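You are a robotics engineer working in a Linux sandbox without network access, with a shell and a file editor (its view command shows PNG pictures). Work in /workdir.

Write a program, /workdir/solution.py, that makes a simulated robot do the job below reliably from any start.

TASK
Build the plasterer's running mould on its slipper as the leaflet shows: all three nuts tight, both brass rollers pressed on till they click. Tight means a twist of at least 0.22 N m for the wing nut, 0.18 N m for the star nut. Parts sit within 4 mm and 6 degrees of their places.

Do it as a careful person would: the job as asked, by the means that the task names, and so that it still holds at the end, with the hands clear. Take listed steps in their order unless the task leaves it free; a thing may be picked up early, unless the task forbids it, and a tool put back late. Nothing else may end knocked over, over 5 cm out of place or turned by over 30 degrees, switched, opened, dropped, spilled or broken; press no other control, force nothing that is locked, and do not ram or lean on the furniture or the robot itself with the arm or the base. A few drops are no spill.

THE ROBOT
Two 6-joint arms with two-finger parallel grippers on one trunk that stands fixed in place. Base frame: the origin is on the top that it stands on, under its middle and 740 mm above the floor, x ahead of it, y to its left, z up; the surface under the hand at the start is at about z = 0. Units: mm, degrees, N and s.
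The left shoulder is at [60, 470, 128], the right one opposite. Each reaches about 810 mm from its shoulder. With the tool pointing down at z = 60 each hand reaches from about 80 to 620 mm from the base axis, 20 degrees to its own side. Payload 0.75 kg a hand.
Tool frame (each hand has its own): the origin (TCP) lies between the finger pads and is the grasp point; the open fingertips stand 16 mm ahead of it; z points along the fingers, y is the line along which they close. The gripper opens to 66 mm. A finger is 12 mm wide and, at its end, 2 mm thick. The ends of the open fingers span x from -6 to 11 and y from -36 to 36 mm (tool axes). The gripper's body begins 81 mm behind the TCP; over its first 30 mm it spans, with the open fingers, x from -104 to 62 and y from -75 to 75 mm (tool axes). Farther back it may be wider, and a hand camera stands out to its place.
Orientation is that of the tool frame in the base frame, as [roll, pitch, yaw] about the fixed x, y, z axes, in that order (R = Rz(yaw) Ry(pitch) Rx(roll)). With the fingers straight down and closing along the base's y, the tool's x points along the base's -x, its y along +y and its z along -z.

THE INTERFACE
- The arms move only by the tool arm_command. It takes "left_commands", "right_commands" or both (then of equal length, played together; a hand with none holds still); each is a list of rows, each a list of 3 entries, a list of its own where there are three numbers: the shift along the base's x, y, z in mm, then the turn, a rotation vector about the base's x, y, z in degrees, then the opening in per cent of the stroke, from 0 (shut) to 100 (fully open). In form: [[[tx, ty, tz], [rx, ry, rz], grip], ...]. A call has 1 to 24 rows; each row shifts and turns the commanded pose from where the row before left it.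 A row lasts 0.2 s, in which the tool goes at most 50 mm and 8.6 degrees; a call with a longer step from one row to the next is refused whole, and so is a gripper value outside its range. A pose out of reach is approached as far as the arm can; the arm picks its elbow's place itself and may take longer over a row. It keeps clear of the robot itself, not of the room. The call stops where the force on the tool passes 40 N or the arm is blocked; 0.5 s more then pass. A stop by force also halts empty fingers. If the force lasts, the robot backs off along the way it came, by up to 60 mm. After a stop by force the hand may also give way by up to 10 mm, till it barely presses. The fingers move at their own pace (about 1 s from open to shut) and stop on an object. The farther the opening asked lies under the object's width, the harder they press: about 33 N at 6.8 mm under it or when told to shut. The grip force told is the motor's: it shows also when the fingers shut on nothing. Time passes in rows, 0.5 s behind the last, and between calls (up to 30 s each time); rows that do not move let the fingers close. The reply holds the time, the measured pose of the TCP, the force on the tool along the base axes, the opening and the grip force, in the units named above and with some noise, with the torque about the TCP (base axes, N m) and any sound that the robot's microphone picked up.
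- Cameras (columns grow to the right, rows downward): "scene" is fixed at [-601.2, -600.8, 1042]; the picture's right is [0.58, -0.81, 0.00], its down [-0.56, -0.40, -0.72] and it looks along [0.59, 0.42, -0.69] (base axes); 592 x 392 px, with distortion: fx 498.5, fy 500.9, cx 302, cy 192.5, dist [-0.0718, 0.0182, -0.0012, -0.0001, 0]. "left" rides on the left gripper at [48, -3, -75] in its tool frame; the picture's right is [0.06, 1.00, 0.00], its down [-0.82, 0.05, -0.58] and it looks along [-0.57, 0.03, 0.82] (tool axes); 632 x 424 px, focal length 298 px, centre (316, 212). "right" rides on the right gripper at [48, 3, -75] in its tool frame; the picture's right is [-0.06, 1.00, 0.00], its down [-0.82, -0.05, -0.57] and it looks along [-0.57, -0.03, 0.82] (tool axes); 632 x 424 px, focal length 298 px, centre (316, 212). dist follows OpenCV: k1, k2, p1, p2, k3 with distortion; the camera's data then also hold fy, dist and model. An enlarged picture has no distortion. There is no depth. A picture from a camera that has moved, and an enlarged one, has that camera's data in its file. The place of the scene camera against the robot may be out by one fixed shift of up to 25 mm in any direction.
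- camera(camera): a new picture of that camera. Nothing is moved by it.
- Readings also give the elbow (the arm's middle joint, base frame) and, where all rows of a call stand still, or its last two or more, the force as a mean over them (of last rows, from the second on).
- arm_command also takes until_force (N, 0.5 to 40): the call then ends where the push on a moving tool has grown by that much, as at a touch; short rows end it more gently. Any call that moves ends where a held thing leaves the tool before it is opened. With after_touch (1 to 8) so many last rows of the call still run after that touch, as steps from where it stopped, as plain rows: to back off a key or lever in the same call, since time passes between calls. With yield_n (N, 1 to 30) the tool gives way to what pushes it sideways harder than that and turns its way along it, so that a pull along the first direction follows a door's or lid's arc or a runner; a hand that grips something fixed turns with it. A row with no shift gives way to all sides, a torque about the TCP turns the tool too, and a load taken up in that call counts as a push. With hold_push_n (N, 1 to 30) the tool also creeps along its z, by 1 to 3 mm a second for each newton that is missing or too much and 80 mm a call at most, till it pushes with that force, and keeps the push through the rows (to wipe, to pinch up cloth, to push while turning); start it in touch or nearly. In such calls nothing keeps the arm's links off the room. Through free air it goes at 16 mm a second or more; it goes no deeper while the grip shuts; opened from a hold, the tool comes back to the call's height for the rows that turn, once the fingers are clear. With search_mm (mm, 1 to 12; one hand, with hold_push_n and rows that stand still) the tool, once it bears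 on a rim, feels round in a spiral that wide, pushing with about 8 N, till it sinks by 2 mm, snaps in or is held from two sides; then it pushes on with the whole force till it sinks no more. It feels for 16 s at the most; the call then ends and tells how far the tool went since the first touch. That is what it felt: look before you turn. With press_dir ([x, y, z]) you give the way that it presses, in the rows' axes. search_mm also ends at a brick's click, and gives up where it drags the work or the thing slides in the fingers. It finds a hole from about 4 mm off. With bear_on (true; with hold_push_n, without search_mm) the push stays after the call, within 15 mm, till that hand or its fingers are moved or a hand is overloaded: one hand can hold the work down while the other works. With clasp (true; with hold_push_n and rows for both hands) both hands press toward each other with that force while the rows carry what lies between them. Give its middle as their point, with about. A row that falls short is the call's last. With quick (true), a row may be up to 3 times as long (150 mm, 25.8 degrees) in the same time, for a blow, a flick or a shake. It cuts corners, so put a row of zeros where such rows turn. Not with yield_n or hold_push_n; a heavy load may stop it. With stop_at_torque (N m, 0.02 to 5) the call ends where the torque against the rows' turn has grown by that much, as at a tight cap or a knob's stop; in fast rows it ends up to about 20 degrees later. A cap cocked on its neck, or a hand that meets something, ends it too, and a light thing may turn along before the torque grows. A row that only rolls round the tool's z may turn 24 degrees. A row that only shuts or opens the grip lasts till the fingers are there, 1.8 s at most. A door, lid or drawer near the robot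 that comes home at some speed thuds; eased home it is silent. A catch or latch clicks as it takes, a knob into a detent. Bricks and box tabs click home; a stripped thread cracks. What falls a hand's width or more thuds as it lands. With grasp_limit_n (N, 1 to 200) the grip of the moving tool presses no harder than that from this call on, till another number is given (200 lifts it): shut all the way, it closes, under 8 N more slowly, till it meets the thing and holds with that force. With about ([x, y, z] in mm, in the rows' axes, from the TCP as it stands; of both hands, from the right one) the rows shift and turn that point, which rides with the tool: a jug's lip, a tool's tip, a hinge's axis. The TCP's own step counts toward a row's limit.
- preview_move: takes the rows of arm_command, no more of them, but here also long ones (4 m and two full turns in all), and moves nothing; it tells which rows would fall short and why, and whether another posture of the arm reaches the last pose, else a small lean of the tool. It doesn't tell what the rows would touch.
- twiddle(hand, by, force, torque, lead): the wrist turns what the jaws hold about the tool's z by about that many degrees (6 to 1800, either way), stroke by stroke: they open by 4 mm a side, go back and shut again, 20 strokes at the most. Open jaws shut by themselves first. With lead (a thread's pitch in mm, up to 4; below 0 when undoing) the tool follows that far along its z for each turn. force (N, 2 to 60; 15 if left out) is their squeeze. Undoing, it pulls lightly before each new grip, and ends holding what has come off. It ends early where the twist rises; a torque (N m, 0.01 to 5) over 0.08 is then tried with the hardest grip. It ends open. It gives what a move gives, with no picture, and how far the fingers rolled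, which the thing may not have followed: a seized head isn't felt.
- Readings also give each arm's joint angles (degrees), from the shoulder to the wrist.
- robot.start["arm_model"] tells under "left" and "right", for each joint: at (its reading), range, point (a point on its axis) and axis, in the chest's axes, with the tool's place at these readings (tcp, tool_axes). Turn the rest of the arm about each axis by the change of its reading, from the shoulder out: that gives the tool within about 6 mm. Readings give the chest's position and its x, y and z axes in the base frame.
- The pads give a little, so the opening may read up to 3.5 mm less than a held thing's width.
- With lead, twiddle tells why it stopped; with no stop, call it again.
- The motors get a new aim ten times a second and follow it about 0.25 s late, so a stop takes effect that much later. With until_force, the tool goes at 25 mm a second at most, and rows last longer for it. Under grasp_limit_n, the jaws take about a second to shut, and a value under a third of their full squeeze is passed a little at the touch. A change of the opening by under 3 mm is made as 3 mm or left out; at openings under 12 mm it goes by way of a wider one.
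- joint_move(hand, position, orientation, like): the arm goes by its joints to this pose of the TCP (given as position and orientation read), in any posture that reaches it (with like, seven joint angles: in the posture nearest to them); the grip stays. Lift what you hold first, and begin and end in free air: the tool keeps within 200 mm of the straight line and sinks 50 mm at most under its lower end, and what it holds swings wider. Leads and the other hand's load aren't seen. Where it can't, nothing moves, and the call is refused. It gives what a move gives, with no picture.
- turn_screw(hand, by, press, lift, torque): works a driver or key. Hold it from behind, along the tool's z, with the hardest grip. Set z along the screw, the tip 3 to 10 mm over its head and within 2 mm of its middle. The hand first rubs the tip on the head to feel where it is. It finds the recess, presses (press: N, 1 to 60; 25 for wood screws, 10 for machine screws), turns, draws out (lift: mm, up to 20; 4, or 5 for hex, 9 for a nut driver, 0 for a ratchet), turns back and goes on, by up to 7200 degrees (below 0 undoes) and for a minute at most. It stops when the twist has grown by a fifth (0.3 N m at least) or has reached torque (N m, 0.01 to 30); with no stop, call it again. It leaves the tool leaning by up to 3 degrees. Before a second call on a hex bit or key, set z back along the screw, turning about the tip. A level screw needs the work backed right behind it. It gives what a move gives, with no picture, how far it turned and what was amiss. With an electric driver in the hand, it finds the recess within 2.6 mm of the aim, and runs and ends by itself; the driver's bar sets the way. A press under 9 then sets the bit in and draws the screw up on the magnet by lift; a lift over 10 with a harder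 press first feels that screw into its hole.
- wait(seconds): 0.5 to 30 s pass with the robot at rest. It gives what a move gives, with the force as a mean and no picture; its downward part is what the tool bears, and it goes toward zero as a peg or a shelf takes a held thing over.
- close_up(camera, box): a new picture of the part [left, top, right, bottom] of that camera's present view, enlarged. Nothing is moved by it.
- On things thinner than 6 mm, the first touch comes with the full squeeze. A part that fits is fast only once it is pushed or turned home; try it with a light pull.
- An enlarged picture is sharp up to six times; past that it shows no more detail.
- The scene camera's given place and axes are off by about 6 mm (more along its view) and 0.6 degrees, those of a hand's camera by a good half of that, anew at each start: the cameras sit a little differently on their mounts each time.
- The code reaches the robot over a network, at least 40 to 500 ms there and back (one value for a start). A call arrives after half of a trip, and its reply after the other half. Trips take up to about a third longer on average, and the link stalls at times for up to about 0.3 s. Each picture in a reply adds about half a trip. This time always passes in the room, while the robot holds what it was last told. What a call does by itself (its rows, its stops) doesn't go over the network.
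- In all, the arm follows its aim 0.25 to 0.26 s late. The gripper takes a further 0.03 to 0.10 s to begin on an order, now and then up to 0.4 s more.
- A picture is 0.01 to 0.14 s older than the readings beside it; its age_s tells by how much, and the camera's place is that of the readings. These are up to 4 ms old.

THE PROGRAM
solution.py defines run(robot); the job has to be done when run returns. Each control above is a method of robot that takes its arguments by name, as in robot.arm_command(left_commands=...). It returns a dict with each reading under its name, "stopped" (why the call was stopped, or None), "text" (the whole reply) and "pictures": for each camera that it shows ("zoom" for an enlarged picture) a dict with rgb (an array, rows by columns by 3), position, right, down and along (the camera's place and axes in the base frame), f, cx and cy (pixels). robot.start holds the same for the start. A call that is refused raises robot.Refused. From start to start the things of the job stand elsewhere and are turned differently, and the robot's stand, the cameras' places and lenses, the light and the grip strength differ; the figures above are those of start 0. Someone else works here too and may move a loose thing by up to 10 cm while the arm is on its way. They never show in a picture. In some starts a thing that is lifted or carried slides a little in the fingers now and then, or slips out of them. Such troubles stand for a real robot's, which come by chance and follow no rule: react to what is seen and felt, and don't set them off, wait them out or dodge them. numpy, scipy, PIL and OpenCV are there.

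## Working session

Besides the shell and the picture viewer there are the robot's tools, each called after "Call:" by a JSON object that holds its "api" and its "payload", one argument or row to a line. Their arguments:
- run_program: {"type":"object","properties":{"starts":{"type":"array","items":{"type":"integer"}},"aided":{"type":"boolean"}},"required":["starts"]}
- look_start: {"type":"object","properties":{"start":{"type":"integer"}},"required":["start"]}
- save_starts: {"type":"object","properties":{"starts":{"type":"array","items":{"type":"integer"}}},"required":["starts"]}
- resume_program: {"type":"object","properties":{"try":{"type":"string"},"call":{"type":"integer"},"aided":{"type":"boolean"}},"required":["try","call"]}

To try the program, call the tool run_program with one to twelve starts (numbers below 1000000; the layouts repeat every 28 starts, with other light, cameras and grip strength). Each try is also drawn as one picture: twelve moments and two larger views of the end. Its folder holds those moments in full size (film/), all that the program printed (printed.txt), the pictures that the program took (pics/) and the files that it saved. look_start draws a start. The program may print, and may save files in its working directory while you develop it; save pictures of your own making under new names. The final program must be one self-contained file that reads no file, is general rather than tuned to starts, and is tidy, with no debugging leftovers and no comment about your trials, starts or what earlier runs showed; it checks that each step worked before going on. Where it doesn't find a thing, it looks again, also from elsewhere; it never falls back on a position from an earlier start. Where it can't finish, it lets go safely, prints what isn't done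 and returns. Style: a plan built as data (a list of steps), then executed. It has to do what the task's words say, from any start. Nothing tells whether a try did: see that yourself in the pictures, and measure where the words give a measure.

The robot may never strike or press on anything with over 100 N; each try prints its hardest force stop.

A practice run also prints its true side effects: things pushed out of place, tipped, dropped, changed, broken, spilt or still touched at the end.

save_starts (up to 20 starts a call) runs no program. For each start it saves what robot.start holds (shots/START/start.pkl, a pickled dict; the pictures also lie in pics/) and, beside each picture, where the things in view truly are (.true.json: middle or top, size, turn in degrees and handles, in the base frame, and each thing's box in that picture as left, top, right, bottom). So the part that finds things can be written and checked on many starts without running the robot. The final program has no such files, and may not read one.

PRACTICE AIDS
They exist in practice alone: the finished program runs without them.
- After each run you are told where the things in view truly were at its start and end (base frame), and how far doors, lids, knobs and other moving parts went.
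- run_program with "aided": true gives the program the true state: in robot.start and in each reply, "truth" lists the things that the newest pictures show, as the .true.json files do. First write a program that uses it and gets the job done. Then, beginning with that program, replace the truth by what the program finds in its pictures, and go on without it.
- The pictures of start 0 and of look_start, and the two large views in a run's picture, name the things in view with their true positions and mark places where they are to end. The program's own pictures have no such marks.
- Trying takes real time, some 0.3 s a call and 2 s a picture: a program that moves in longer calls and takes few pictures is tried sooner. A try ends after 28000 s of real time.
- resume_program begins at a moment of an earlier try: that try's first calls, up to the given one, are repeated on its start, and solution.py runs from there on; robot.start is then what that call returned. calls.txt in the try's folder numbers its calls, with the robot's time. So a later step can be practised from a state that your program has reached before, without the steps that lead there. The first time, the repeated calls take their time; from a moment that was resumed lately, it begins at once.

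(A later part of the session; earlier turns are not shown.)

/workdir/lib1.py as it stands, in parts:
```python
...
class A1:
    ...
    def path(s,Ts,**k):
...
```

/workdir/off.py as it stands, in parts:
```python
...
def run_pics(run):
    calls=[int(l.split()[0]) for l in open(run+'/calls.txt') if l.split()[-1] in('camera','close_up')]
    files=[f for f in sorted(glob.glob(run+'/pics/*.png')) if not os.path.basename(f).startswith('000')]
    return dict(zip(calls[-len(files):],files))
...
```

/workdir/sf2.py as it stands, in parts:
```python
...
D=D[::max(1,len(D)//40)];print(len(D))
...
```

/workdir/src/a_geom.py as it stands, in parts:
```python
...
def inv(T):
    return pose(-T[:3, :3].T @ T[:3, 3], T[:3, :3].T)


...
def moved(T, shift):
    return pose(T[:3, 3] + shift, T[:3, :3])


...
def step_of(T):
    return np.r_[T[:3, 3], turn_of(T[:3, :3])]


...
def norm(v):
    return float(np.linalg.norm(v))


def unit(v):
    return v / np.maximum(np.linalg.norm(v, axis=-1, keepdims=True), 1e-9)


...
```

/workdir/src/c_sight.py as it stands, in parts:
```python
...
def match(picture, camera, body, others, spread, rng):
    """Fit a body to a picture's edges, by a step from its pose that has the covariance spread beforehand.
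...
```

```bash
cd /workdir && for s in 56 58 59 60 61 62 63; do echo == $s; cat runs/031_start$s/printed.txt; ls runs/031_start$s/pics/*.png | wc -l;  grep -c -E "camera|close_up" runs/031_start$s/calls.txt; done; cat dry.py
```

```text
== 56
fit brace (right): the brace isn't where it was
fit roller (right): the roller isn't where it was
fit roller (right): the roller can't be found
step 20 real 3421 sim 1735
280
277
== 58
step 20 real 2914 sim 1328
218
215
== 59
hand_over brace (left): the brace doesn't go on
fit roller (right): there is too little room at the roller
step 20 real 3251 sim 1636
235
232
== 60
centre slipper (left): the slipper isn't in the middle
fit stock (left): the stock doesn't go on
fit stock (left): the stock doesn't go on
fit washer (left): the washer isn't where it was
fit wing nut (right): the wing nut doesn't go on
fit wing nut (right): the wing nut doesn't go on
fit wing nut (left): the wing nut doesn't go on
step 20 real 3475 sim 1773
314
311
== 61
fit template (left): the left arm was held up on its way
step 20 real 2933 sim 1304
212
209
== 62
fit washer (left): the left hand can't get at the washer
fit washer (left): the left hand can't get at the washer
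fit washer (left): the left hand can't get at the washer
fit washer (left): the left hand can't get at the washer
fit washer (left): the left hand can't get at the washer
fit washer (left): the left hand can't get at the washer
FAILED ('fit', 'washer', 'left')
step 7 real 1304 sim 676
64
61
== 63
step 20 real 3465 sim 1818
246
243
# dry run of the plan with an ideal robot and no pictures: dry.py layout... (>=100: random layouts)
exec(open('off.py').read())
import time,traceback,copy
src=open('/workdir/devhooks.py').read();exec(src[src.index('def from_truth'):src.index('def checkpoint')],globals())
V=os.environ.get('V')
def log(*a):
    if V or a[0] in('move','shift','drag','TROUBLE','press','window'):
        if a[0]=='move': OUT.append('%s %.1f'%(a[1][:4],a[3]))
        elif a[0]=='shift': OUT.append('[%s %s>%d,%d,%d %.1f]'%(a[1][0],a[2][:4],*a[3],a[5]))
        elif a[0]=='drag': OUT.append('[DRAG %d,%d>%d,%d>%d,%d %.0f %.1f]'%(*a[1][:2],*a[2][:2],*a[3][:2],a[4],a[5]))
        elif a[0]=='TROUBLE': OUT.append('!!%s'%a[1])
        elif a[0]=='press': OUT.append('press %.1f'%a[1][0])
        elif a[0]=='window': OUT.append('w%d'%(a[2]-a[1]))
        if V: print(*a)
class Refused(Exception): pass
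LIM=float(os.environ.get('LIM',5.5))
Cell.reaches=lambda s,a,T: a.spare(a.joints(T),a.opening)>LIM
Cell.look=lambda s,arm,things,points=None,slacks={}: {t:True for t in things if t.known}
Cell.fit=lambda *a,**k: True
Scout.find=lambda *a,**k: None
Scout.survey=lambda s: [s.cell.park(a) for a in s.cell.arms]
def follow(s,path,pace=30,free=True,**o):
    s.q=np.array(path[-1]);s.aim=s.q.copy();s.read=forward(s.shoulder,s.q)[0];return dict(stopped=None,text='snap')
Arm.follow=follow
Arm.pause=lambda s,*a,**k: {'stopped':None,'text':'',s.side+'_torque':[0,0,.6]}
def set_grip(s,w,**k):
    s.grip=w;s.opening=w or getattr(s,'expect',0);s.expect=0;s.fingers.solids=finger_shape(s.opening)
Arm.set_grip=set_grip
def roll(s,by,rate=0,**k):
    s.follow([s.q+np.eye(6)[5]*(2 if k else by)]);return dict(stopped=True)
Arm.roll=roll
_ap=Hands.approach
def ap(s,arm,thing,local,opening):
    _ap(s,arm,thing,local,opening);arm.expect=[g.width for g in GRIPS[thing.name] if g.pose is local][0] if opening else 0
Hands.approach=ap
_t=Job.tighten
def tighten(s,kind,arm):
    n=s.fitted[kind,arm.sign];n.local[2,3]=THREADS[kind].bottom;_t(s,kind,arm)
Job.tighten=tighten
TR=[json.load(open(f'/workdir/shots/{s}/pics/000_scene.true.json'))['things'] for s in range(14)]
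for s in range(14):
    for k in ('left','right'):
        for t in json.load(open(f'/workdir/shots/{s}/pics/000_{k}.true.json'))['things']:
            if not any(u['name']==t['name'] and u['centre']==t['centre'] for u in TR[s]): TR[s].append(t)
    if sum('washer' in t['name'] for t in TR[s])<2: TR[s].append(dict(name='washer',centre=[12,-340,21],yaw=0,tilt=0))
print=lambda *a,_p=print,**k: None if len(a)==1 and not V else _p(*a,**k)
def layout(s):
    class Rb: start=pickle.load(open(f'/workdir/shots/0/start.pkl','rb'))
    Rb.Refused=Refused
    r=np.random.default_rng(s)
    while True:
        c=Cell(Rb)
        if s<100: from_truth(c,TR[s]);return c
        d=[]
        for names in (('slipper',),('leaflet',),('brace',),('washer',),('wing',),('roller',),('star',)):
            d+=[copy.deepcopy(t) for t in TR[r.integers(14)] if any(n in t['name'] for n in names)]
        for t in d:
            if 'washer' in t['name']:
                if t['centre'][2]<20:
                    peg=np.array([12,-260 if t['centre'][1]>-300 else -340]);v=np.array(t['centre'][:2])-peg;a=r.uniform(0,6.28)
                    if norm(v)<24: t['centre'][:2]=list(peg+norm(v)*np.array([np.cos(a),np.sin(a)]))
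            elif 'leaflet' not in t['name'] and 'slipper' not in t['name']:
                t['centre'][:2]=list(np.array(t['centre'][:2])+r.normal(size=2)*(4 if 'wing' in t['name'] else 12));t['yaw']+=r.normal()*8
        from_truth(c,d)
        ok=all(gaps(at(t.pose,SKINS[t.name])+Z*.5*0,[u.shape for u in c.things if u.known and u is not t and (u.name!='tray' or t.name not in MIRRORING)]+[TRUNK],10).min()>(1 if t.name in MIRRORING else 8)
               for t in c.things if t.known and t.name in PAIRED+('star nut','slipper'))
        if ok: return c
if __name__=='__main__':
  for s in map(int,sys.argv[1:]):
    OUT=[];t0=time.time();c=layout(s);J=Job(c)
    for t in c.things:
        if not t.known: OUT.append('nt:'+t.name)
    try:
        for n,step in enumerate(PLAN):
            if V: print('STEP',step)
            if not J.attempt(*step): OUT.append('FAILED %s'%(step,));break
    except Exception: OUT.append(traceback.format_exc())
    print(s,'%.0fs'%(time.time()-t0),' '.join(OUT),flush=True)
```

```bash
cd /workdir && python3 - <<'E'
s=open('off.py').read()
s=s.replace("files=[f for f in sorted(glob.glob(run+'/pics/*.png')) if not os.path.basename(f).startswith('000')]","files=[f for f in sorted(glob.glob(run+'/pics/*.png'),key=lambda f:int(os.path.basename(f).split('_')[0])) if not os.path.basename(f).startswith('000')]")
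open('off.py','w').write(s)
E
cat sf2.py; ls runs/031_start56/pics/*.png | sed 's/.*\///' | sort -n | tail -3; tail -2 runs/031_start56/calls.txt; grep -c preview runs/031_start56/calls.txt; tail -3 runs/031_start56/log.txt | cut -c1-200; ls runs/031_start56/ov | tail -2; grep -E "camera|close_up" runs/031_start56/calls.txt | tail -2
```

```text
# sf2.py kind fn 'free params' 'k=v ...' : Gauss-Newton on shape parameters over many close pictures
exec(open('off.py').read())
import inspect
kind,fn,names=sys.argv[1],globals()[sys.argv[2]],sys.argv[3].split()
par={k:v.default for k,v in inspect.signature(fn).parameters.items()}
par.update({a.split('=')[0]:float(a.split('=')[1]) for a in sys.argv[4].split()});D=[]
for run in sorted(glob.glob('runs/%s*'%os.environ.get('RUN','031'))):
    F=pickle.load(open(run+'/fits.pkl','rb'));P=run_pics(run);seen=[]
    for f in F[::-1]:
        if f['kind']==kind and f['pic'] in P and f['q']>.6:
            e=at(inv(f['T']),f['cam'][:3,3])
            if json.load(open(P[f['pic']][:-4]+'.json'))['f']/norm(e)<3 or any(unit(e)@u>.985 for u in seen): continue
            pic=load_pic(P[f['pic']])
            if pic.holds(pic.project(f['cam'],at(f['T'],SKINS[kind]))[0]).all(): seen.append(unit(e));D.append([f,pic,others_of(f),f['T']])
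D=D[::max(1,len(D)//40)];print(len(D))
def shift(sh,sh2,T,pts):
    # displacement of outline points between two shapes: by the nearest solid edge
    loc=at(inv(T),pts);A=np.vstack([s.corners[s.ends] for s in sh]);B=np.vstack([s.corners[s.ends] for s in sh2])
    d=A[:,1]-A[:,0];u=np.clip(((loc[:,None]-A[:,0])*d).sum(-1)/np.maximum((d*d).sum(-1),1e-9),0,1)
    k=np.linalg.norm(A[:,0]+u[...,None]*d-loc[:,None],axis=-1).argmin(1);u=u[np.arange(len(k)),k][:,None]
    return ((B[k,0]-A[k,0])*(1-u)+(B[k,1]-A[k,1])*u)@T[:3,:3].T
for it in range(8):
    sh=fn(**par);H=np.eye(len(names))*2.;g=np.zeros(len(names));Q=[];dz=[]
    for d in D:
        f,pic,o,T=d;ray=np.r_[unit(at(inv(T),f['cam'][:3,3])),0,0,0];prior=np.diag(np.square([.7,.7,.7,1.5,1.5,2]))+np.outer(ray,ray)*9
        m=match(pic,f['cam'],(sh,T),o,prior*(1 if it<3 else .3),rng)
        if m is None: continue
        T=d[3]=T@nudge(m.step);e=Outline(pic,f['cam'],(sh,T),o,3);sc=pic.f/np.median(e.depth);off,w=find_edges(pic,e,int(sc*1.2));off=off/sc
        R=edge_rows(pic,f['cam'],e.points,e.across)/sc;Jp=R@twists(T)
        Js=np.array([(R[:,:3]*shift(sh,fn(**{**par,n:par[n]+.05}),T,e.points)).sum(1)/.05 for n in names]).T
        W=w/(1+(off/(.5 if it<4 else .3))**2)**2/.3**2*min(1,40/len(off))
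        A=Jp.T@(Jp*W[:,None])+np.linalg.inv(prior);B=Jp.T@(Js*W[:,None]);a=Jp.T@(W*off)
        H+=Js.T@(Js*W[:,None])-B.T@np.linalg.solve(A,B);g+=Js.T@(W*off)-B.T@np.linalg.solve(A,a);Q.append((m.quality,np.mean((w>.25)&(np.abs(off)<.25)),step_of(inv(f['T'])@T)[:3]@ray[:3]))
    for n,v in zip(names,np.linalg.solve(H,g)): par[n]=round(par[n]+float(np.clip(v*1.5,-1,1)),2)
    if it%2: print(np.mean(Q,0),np.std(Q,0)[2].round(1),' '.join('%s=%s'%(n,par[n]) for n in names),flush=True)
print('sd',np.sqrt(np.diag(np.linalg.inv(H))))
ims=[];sh=fn(**par)
for f,pic,o,T in D[::max(1,len(D)//15)][:15]:
    c=pic.project(f['cam'],at(T,SKINS[kind].mean(0)))[0];s=pic.f/norm(T[:3,3]-f['cam'][:3,3]);k=170/(np.ptp(SKINS[kind],axis=0).max()*.7*s)
    M=np.array([[k,0,170-k*c[0]],[0,k,170-k*c[1]]]);im=np.uint8(255*(cv2.warpAffine(pic.rgb,M,(340,340),flags=cv2.INTER_CUBIC)/255.)**.7)
    e=Outline(pic,f['cam'],(sh,T),o,5);off,w=find_edges(pic,e,3)
    for q,a,b in zip(e.pixels,off,w): cv2.circle(im,tuple(int(v) for v in np.round((M@np.r_[q,1])*8)),8,(0,255,255) if b>.25 and abs(a)<1.2 else (255,0,255),-1,cv2.LINE_AA,3)
    ims.append(im)
Image.fromarray(np.vstack([np.hstack((ims+[0*ims[0]]*5)[k:k+5]) for k in range(0,len(ims),5)])).save(os.environ.get('OUT','m.png'))
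1143_right.png
1156_right.png
1157_zoom.png
1096 1730.4 s close_up
1097 1735.2 s arm_command
4
[1096 1730s] STEP 19 clear hands right real 3417
[1097 1735s] CHECKPOINT 20
[1097 1735s] {'in_arm_command': 2491, 'in_camera': 167, 'in_close_up': 292, 'in_preview_move': 1} cpu 367
1095_right.jpg
1096_right.jpg
1095 1729.9 s camera
1096 1730.4 s close_up
```

```bash
cd /workdir && (OUT=m1.png timeout 550 python3 sf2.py "wing nut" wing_shape "r rb h hr t w top a b c d e f g w2" "r=7.5" > o1.txt 2>&1 &  OUT=m2.png timeout 550 python3 sf2.py washer washer_shape "r h hr" "r=10.5" > o2.txt 2>&1; wait; cat o1.txt o2.txt)
```

```text
41
[0.84 0.74 1.81] 1.5 r=7.65 rb=7.48 h=10.94 hr=4.15 t=1.82 w=20.45 top=22.39 a=12.36 b=18.62 c=18.32 d=13.6 e=21.58 f=1.35 g=11.54 w2=20.27
[0.85 0.75 1.73] 1.2 r=7.7 rb=7.49 h=10.85 hr=4.17 t=1.82 w=20.44 top=22.28 a=12.29 b=18.71 c=18.16 d=13.5 e=21.42 f=0.96 g=11.51 w2=20.25
[0.86 0.75 1.68] 1.1 r=7.74 rb=7.51 h=10.76 hr=4.18 t=1.84 w=20.43 top=22.2 a=12.27 b=18.74 c=18.06 d=13.38 e=21.3 f=0.92 g=11.51 w2=20.22
[0.85 0.75 1.63] 1.0 r=7.76 rb=7.52 h=10.69 hr=4.19 t=1.84 w=20.46 top=22.14 a=12.3 b=18.77 c=17.94 d=13.32 e=21.26 f=0.86 g=11.48 w2=20.21
sd [0.04 0.07 0.16 0.03 0.02 0.14 0.2  0.2  0.11 0.44 0.31 0.27 0.39 0.26 0.14]
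52
[0.93 0.84 6.16] 1.6 r=10.81 h=4.73 hr=4.9
[0.94 0.84 5.36] 2.6 r=10.87 h=4.64 hr=4.91
[0.94 0.84 5.2 ] 2.8 r=10.87 h=4.62 hr=4.97
[0.94 0.84 5.22] 2.9 r=10.87 h=4.6 hr=4.98
sd [0.04 0.19 0.02]
```

View /workdir/m1.png

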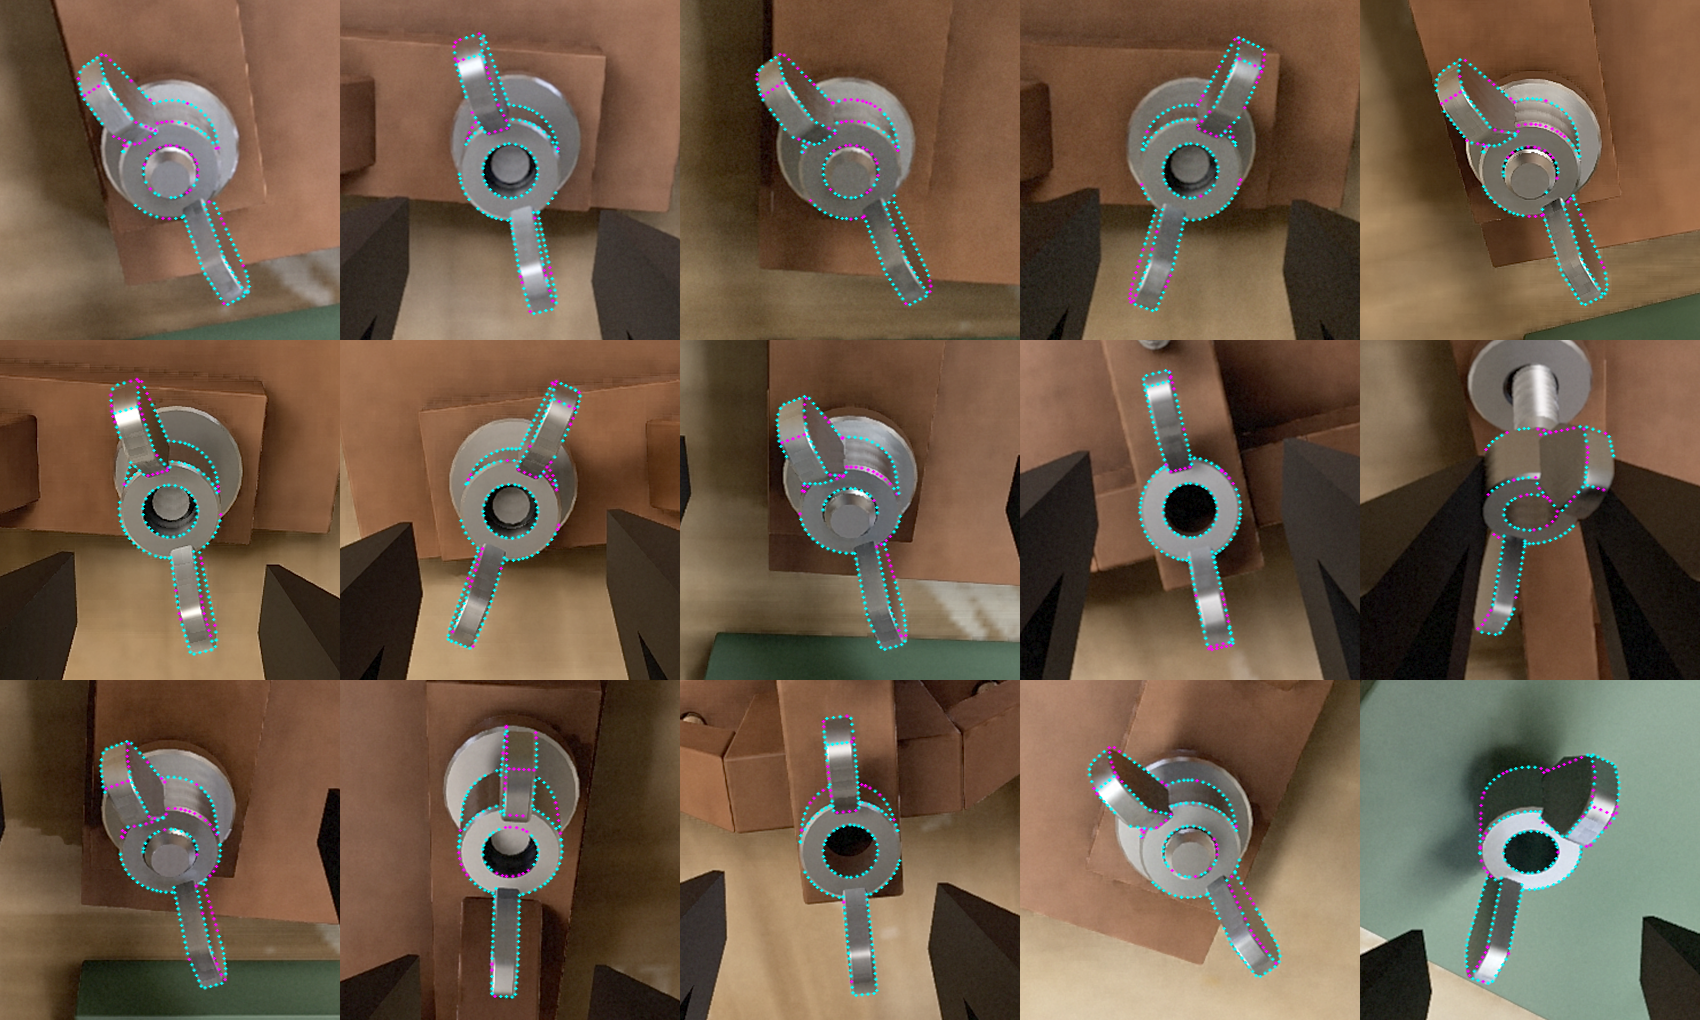

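View /workdir/m2.png

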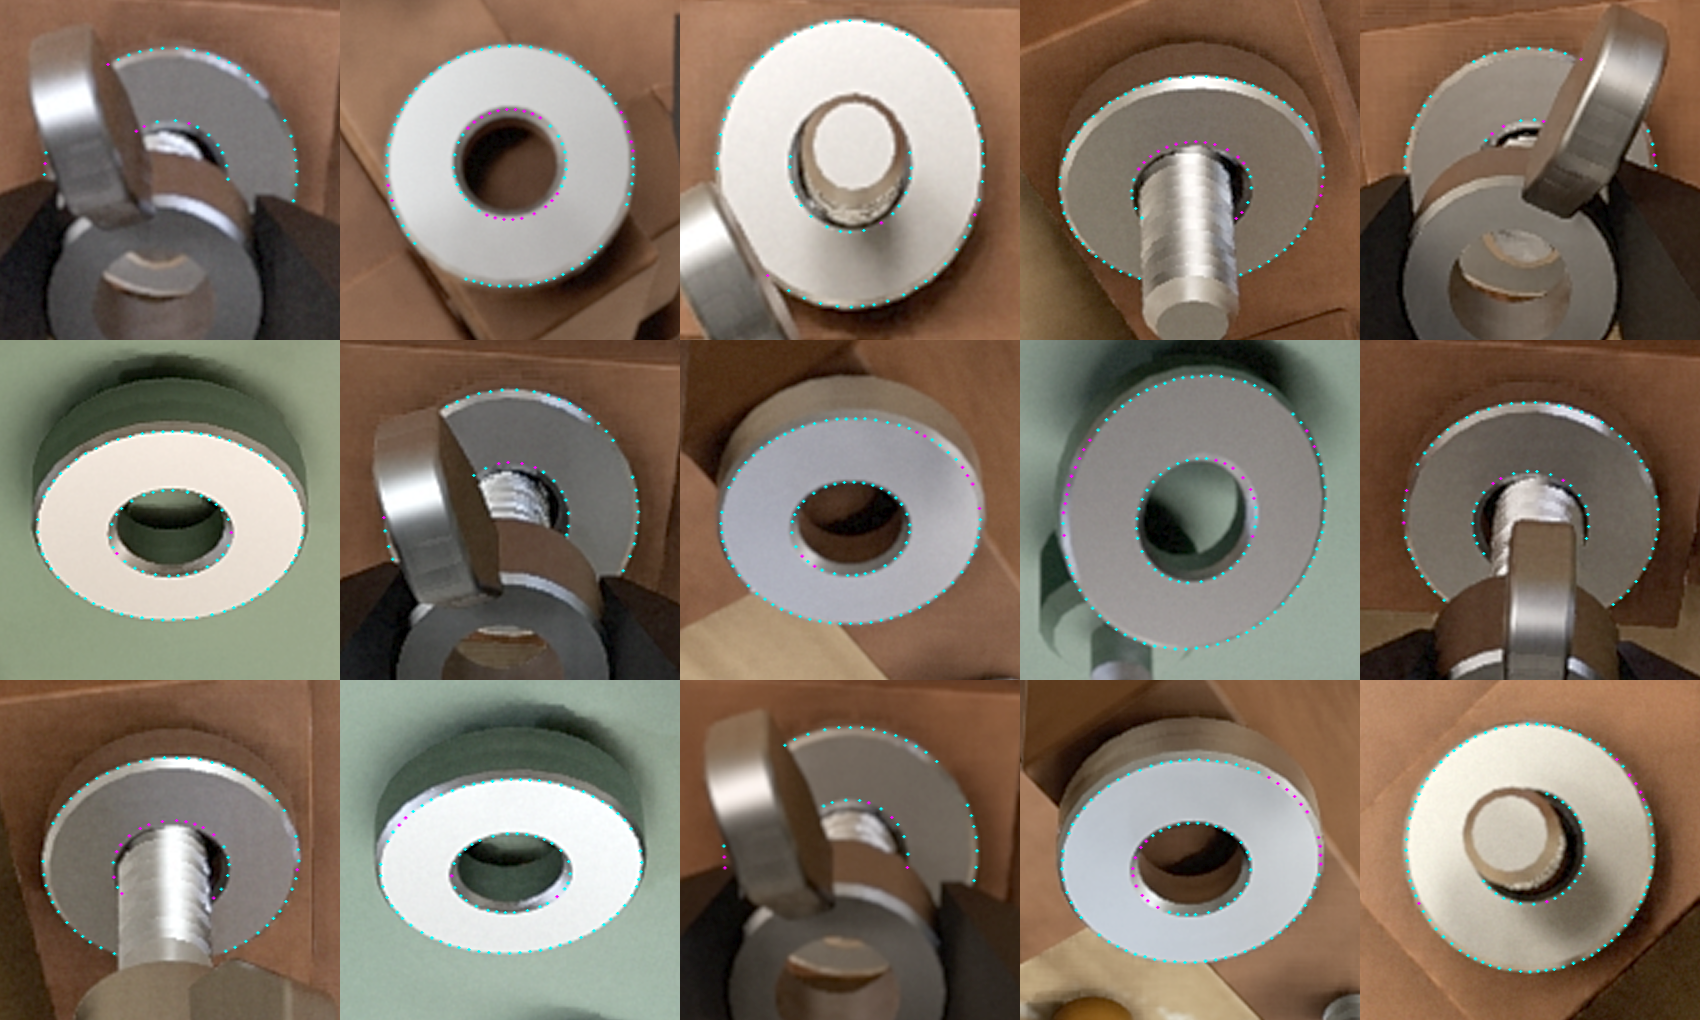

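```bash
cd /workdir && python3 - <<'E'
s=open('sf2.py').read()
s=s.replace("prior=np.diag(np.square([.7,.7,.7,1.5,1.5,2]))+np.outer(ray,ray)*9","prior=np.diag(np.square([.7,.7,.7,1.5,1.5,2]))+np.outer(ray,ray)*(9 if held(f) else 0)")
s=s.replace("m=match(pic,f['cam'],(sh,T),o,prior*(1 if it<3 else .3),rng)","T=T if held(f) else moved(T,-T[:3,:3]@ray[:3]*(step_of(inv(f['T'])@T)[:3]@ray[:3]));m=match(pic,f['cam'],(sh,T),o,prior*(1 if it<3 else .3),rng)")
s=s.replace("a=Jp.T@(W*off)","a=Jp.T@(W*off)-(0 if held(f) else ray*(step_of(inv(f['T'])@T)[:3]@ray[:3])/.49)")
s=s.replace("D=[]\n","D=[]\ndef held(f): return norm((f['T']-f['tool'])[:3,3])<30 and f['opening']<{'wing nut':42,'washer':23,'roller':25.5,'star nut':34}[kind] and f['T'][2,3]>22\n",1)
s=s.replace("step_of(inv(f['T'])@T)[:3]@ray[:3]))","step_of(inv(f['T'])@T)[:3]@ray[:3],held(f)))")
s=s.replace("print(np.mean(Q,0),np.std(Q,0)[2].round(1),","Q=np.array(Q,float);print(np.mean(Q[Q[:,3]==0],0),np.mean(Q[Q[:,3]==1],0),np.std(Q,0)[2].round(1),")
s=s.replace("D=D[::max(1,len(D)//40)]","D=[d for h in (0,1) for E in [[d for d in D if held(d[0])==h]] for d in E[::max(1,len(E)//22)]]")
s=s.replace("seen.append(unit(e));D.append","seen.append(unit(e));D.append")
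open('sf2.py','w').write(s)
E
(OUT=m1.png timeout 570 python3 sf2.py "wing nut" wing_shape "r rb h hr t w top a b c d e f g w2" "r=7.65 rb=7.5 h=11 hr=4.15 t=1.82 w=20.5 top=22.4 a=12.4 b=18.7 c=18.3 d=13.6 e=21.6 f=1.2 g=11.5 w2=20.3" > o1.txt 2>&1 &  (OUT=m2.png timeout 280 python3 sf2.py washer washer_shape "r hr" "r=11.2" ; OUT=m3.png timeout 280 python3 sf2.py roller roller_shape "r h top tr" "r=12") > o2.txt 2>&1; wait; cat o1.txt o2.txt)
```

```text
41
Traceback (most recent call last):
  File "/workdir/sf2.py", line 27, in <module>
    T=T if held(f) else moved(T,-T[:3,:3]@ray[:3]*(step_of(inv(f['T'])@T)[:3]@ray[:3],held(f)));m=match(pic,f['cam'],(sh,T),o,prior*(1 if it<3 else .3),rng)
                                ~~~~~~~~~~~~~~~~~^~~~~~~~~~~~~~~~~~~~~~~~~~~~~~~~~~~~~~~~~~~~~
ValueError: operands could not be broadcast together with shapes (3,) (2,) 
28
Traceback (most recent call last):
  File "/workdir/sf2.py", line 27, in <module>
    T=T if held(f) else moved(T,-T[:3,:3]@ray[:3]*(step_of(inv(f['T'])@T)[:3]@ray[:3],held(f)));m=match(pic,f['cam'],(sh,T),o,prior*(1 if it<3 else .3),rng)
                                ~~~~~~~~~~~~~~~~~^~~~~~~~~~~~~~~~~~~~~~~~~~~~~~~~~~~~~~~~~~~~~
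ValueError: operands could not be broadcast together with shapes (3,) (2,) 
22
Traceback (most recent call last):
  File "/workdir/sf2.py", line 27, in <module>
    T=T if held(f) else moved(T,-T[:3,:3]@ray[:3]*(step_of(inv(f['T'])@T)[:3]@ray[:3],held(f)));m=match(pic,f['cam'],(sh,T),o,prior*(1 if it<3 else .3),rng)
                                ~~~~~~~~~~~~~~~~~^~~~~~~~~~~~~~~~~~~~~~~~~~~~~~~~~~~~~~~~~~~~~
ValueError: operands could not be broadcast together with shapes (3,) (2,) 
```

```bash
cd /workdir && sed -i "s/\*(step_of(inv(f\['T'\])@T)\[:3\]@ray\[:3\],held(f)));m=/*(step_of(inv(f['T'])@T)[:3]@ray[:3]));m=/" sf2.py && (OUT=m1.png timeout 570 python3 sf2.py "wing nut" wing_shape "r rb h hr t w top a b c d e f g w2" "r=7.65 rb=7.5 h=11 hr=4.15 t=1.82 w=20.5 top=22.4 a=12.4 b=18.7 c=18.3 d=13.6 e=21.6 f=1.2 g=11.5 w2=20.3" > o1.txt 2>&1 &  (OUT=m2.png timeout 280 python3 sf2.py washer washer_shape "r hr" "r=11.2" ; OUT=m3.png timeout 280 python3 sf2.py roller roller_shape "r h top tr" "r=12") > o2.txt 2>&1; wait; cat o1.txt o2.txt)
```

```text
41
[0.84 0.74 0.01 0.  ] [ 0.94  0.82 -0.67  1.  ] 0.3 r=7.79 rb=7.6 h=10.86 hr=4.23 t=1.84 w=20.68 top=22.4 a=12.37 b=18.9 c=18.32 d=13.55 e=21.4 f=0.7 g=11.31 w2=20.51
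[0.84 0.74 0.01 0.  ] [ 0.92  0.78 -0.53  1.  ] 0.3 r=7.83 rb=7.6 h=10.77 hr=4.24 t=1.84 w=20.73 top=22.29 a=12.39 b=18.97 c=18.15 d=13.47 e=21.27 f=0.48 g=11.21 w2=20.55
[0.84 0.74 0.01 0.  ] [ 0.91  0.79 -0.44  1.  ] 0.3 r=7.86 rb=7.62 h=10.69 hr=4.25 t=1.86 w=20.72 top=22.23 a=12.37 b=19.02 c=18.06 d=13.39 e=21.14 f=0.44 g=11.21 w2=20.54
[0.85 0.74 0.02 0.  ] [ 0.9   0.76 -0.36  1.  ] 0.2 r=7.88 rb=7.63 h=10.62 hr=4.25 t=1.86 w=20.73 top=22.17 a=12.39 b=19.05 c=18.01 d=13.34 e=21.11 f=0.41 g=11.2 w2=20.54
sd [0.03 0.07 0.15 0.03 0.02 0.12 0.18 0.19 0.08 0.44 0.3  0.26 0.4  0.26 0.12]
28
[ 0.94  0.84 -0.02  0.  ] [0.84 0.69 0.77 1.  ] 0.4 r=11.24 hr=5.03
[0.94 0.84 0.02 0.  ] [0.85 0.66 0.56 1.  ] 0.3 r=11.24 hr=5.03
[0.94 0.85 0.01 0.  ] [0.85 0.65 0.58 1.  ] 0.3 r=11.24 hr=5.08
[0.94 0.85 0.01 0.  ] [0.84 0.69 0.93 1.  ] 0.4 r=11.24 hr=5.1
sd [0.02 0.03]
22
[0.96 0.94 0.04 0.  ] [ 0.91  0.87 -0.01  1.  ] 0.1 r=11.95 h=15.94 top=17.75 tr=6.54
[0.96 0.94 0.03 0.  ] [ 0.94  0.9  -0.    1.  ] 0.1 r=11.95 h=15.93 top=17.63 tr=7.94
[ 0.96  0.94 -0.    0.  ] [ 0.97  0.93 -0.13  1.  ] 0.1 r=11.97 h=15.8 top=17.68 tr=8.83
[0.96 0.95 0.01 0.  ] [ 0.97  0.94 -0.22  1.  ] 0.1 r=11.97 h=15.79 top=17.65 tr=9.06
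sd [0.03 0.17 0.22 0.39]
```

```bash
cd /workdir && grep -n -E "STEP|TROUBLE" runs/031_start60/log.txt | cut -c1-100; cat ins.py; cat t23.py
```

```text
3:[0 0s] STEP 0 survey things left real 1
565:[97 222s] STEP 1 centre slipper left real 525
574:[119 249s] TROUBLE the slipper isn't in the middle
584:[141 271s] STEP 2 hand_over brace left real 612
607:[169 308s] STEP 3 fit stock left real 675
639:[214 356s] TROUBLE the stock doesn't go on
664:[256 389s] TROUBLE the stock doesn't go on
702:[306 443s] STEP 4 fit brace right real 943
730:[334 476s] STEP 5 fit brace left real 1001
761:[366 513s] STEP 6 fit washer right real 1077
792:[405 554s] STEP 7 fit washer left real 1160
797:[415 583s] TROUBLE the washer isn't where it was
917:[507 711s] STEP 8 fit wing nut right real 1466
969:[553 761s] TROUBLE the wing nut doesn't go on
1008:[587 790s] TROUBLE the wing nut doesn't go on
1048:[629 830s] STEP 9 tighten wing nut right real 1686
1111:[763 1010s] STEP 10 fit wing nut left real 2123
1191:[838 1103s] TROUBLE the wing nut doesn't go on
1225:[862 1126s] STEP 11 tighten wing nut left real 2292
1313:[998 1336s] STEP 12 fit template left real 2757
1343:[1033 1384s] STEP 13 fit star nut left real 2840
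1423:[1085 1475s] STEP 14 tighten star nut left real 2959
1481:[1188 1624s] STEP 15 fit roller left real 3261
1510:[1217 1663s] STEP 16 press roller left real 3313
1520:[1233 1676s] STEP 17 fit roller right real 3329
1592:[1289 1754s] STEP 18 press roller right real 3448
1604:[1305 1768s] STEP 19 clear hands right real 3471
# each put: the steps of the parent in the last look, where it stalled. ins.py runprefix [kind]
import sys,re,glob
import numpy as np
rows=[]
for run in sorted(glob.glob('/workdir/runs/%s*'%sys.argv[1])):
    fits=[];kind=None;cur=None
    for l in open(run+'/log.txt'):
        m=re.match(r'\[(\d+).*fit (\d+) (\w+) (.*) q ([\d.]+) n (\d+) step \[(.*?)\] sd \[(.*?)\]',l)
        if m: fits.append((int(m[2]),m[3],m[4],float(m[5]),np.array(m[7].split(),float)))
        m=re.match(r'\[(\d+).*\] (move|shift \w+) ([a-z ]+?) (cost|\[)',l)
        if m: kind=m[3]+('' if m[2]=='move' else '>');n=0
        m=re.match(r'\[(\d+).*(aligned|lower) \[(.*?)\]',l)
        if m:
            v=np.array(m[3].split(),float)
            if m[2]=='aligned':
                n+=1;S=[f for f in fits if f[0]==fits[-1][0] and f[2]=='slipper'][:1]
                cur=[kind,run[-2:],m[1],fits[-1][1][0],n,'S q%.2f %s'%(S[0][3],np.round(S[0][4][[0,1,2]],1)) if S else '-',np.round(v[:3],1),[]];rows.append(cur)
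            else: cur[-1].append(v)
for r in sorted(rows,key=lambda r:r[0]):
    if len(sys.argv)<3 or r[0] in sys.argv[2:]: print(*r[:-1],'->',np.round(r[-1][-1][:3],1),len(r[-1]))
# refit a held thing with slack about the pads: t23.py run kind pic...
exec(open('off.py').read())
run='runs/'+sys.argv[1];kind=sys.argv[2];F=pickle.load(open(run+'/fits.pkl','rb'));P=run_pics(run);ims=[];ref=None
for n in map(int,sys.argv[3:]):
    f=[f for f in F if f['pic']==n and f['kind']==kind][0];pic=load_pic(P[n])
    if ref is None: ref=inv(f['tool'])@f['T']
    T=f['tool']@ref;frame=f['tool']@pose(PADS)
    root=np.linalg.solve(twists(T),twists(frame)@np.diag((5,.7,5,1.5,10,1.5)))
    for k in range(2):
        m=match(pic,f['cam'],(SHAPES[kind],T),others_of(f),root@root.T+np.eye(6)*.04,rng)
        U=T@nudge(m.step);print(n,'q %.2f n %d'%(m.quality,m.count),'in tool frame at pads',step_of(inv(frame)@U@inv(T)@frame))
    ims.append(overlay(pic,f['cam'],(SHAPES[kind],U),others_of(f)))
Image.fromarray(np.vstack([np.hstack((ims+[0*ims[0]]*3)[k:k+3]) for k in range(0,len(ims),3)])).save('m.png')
```

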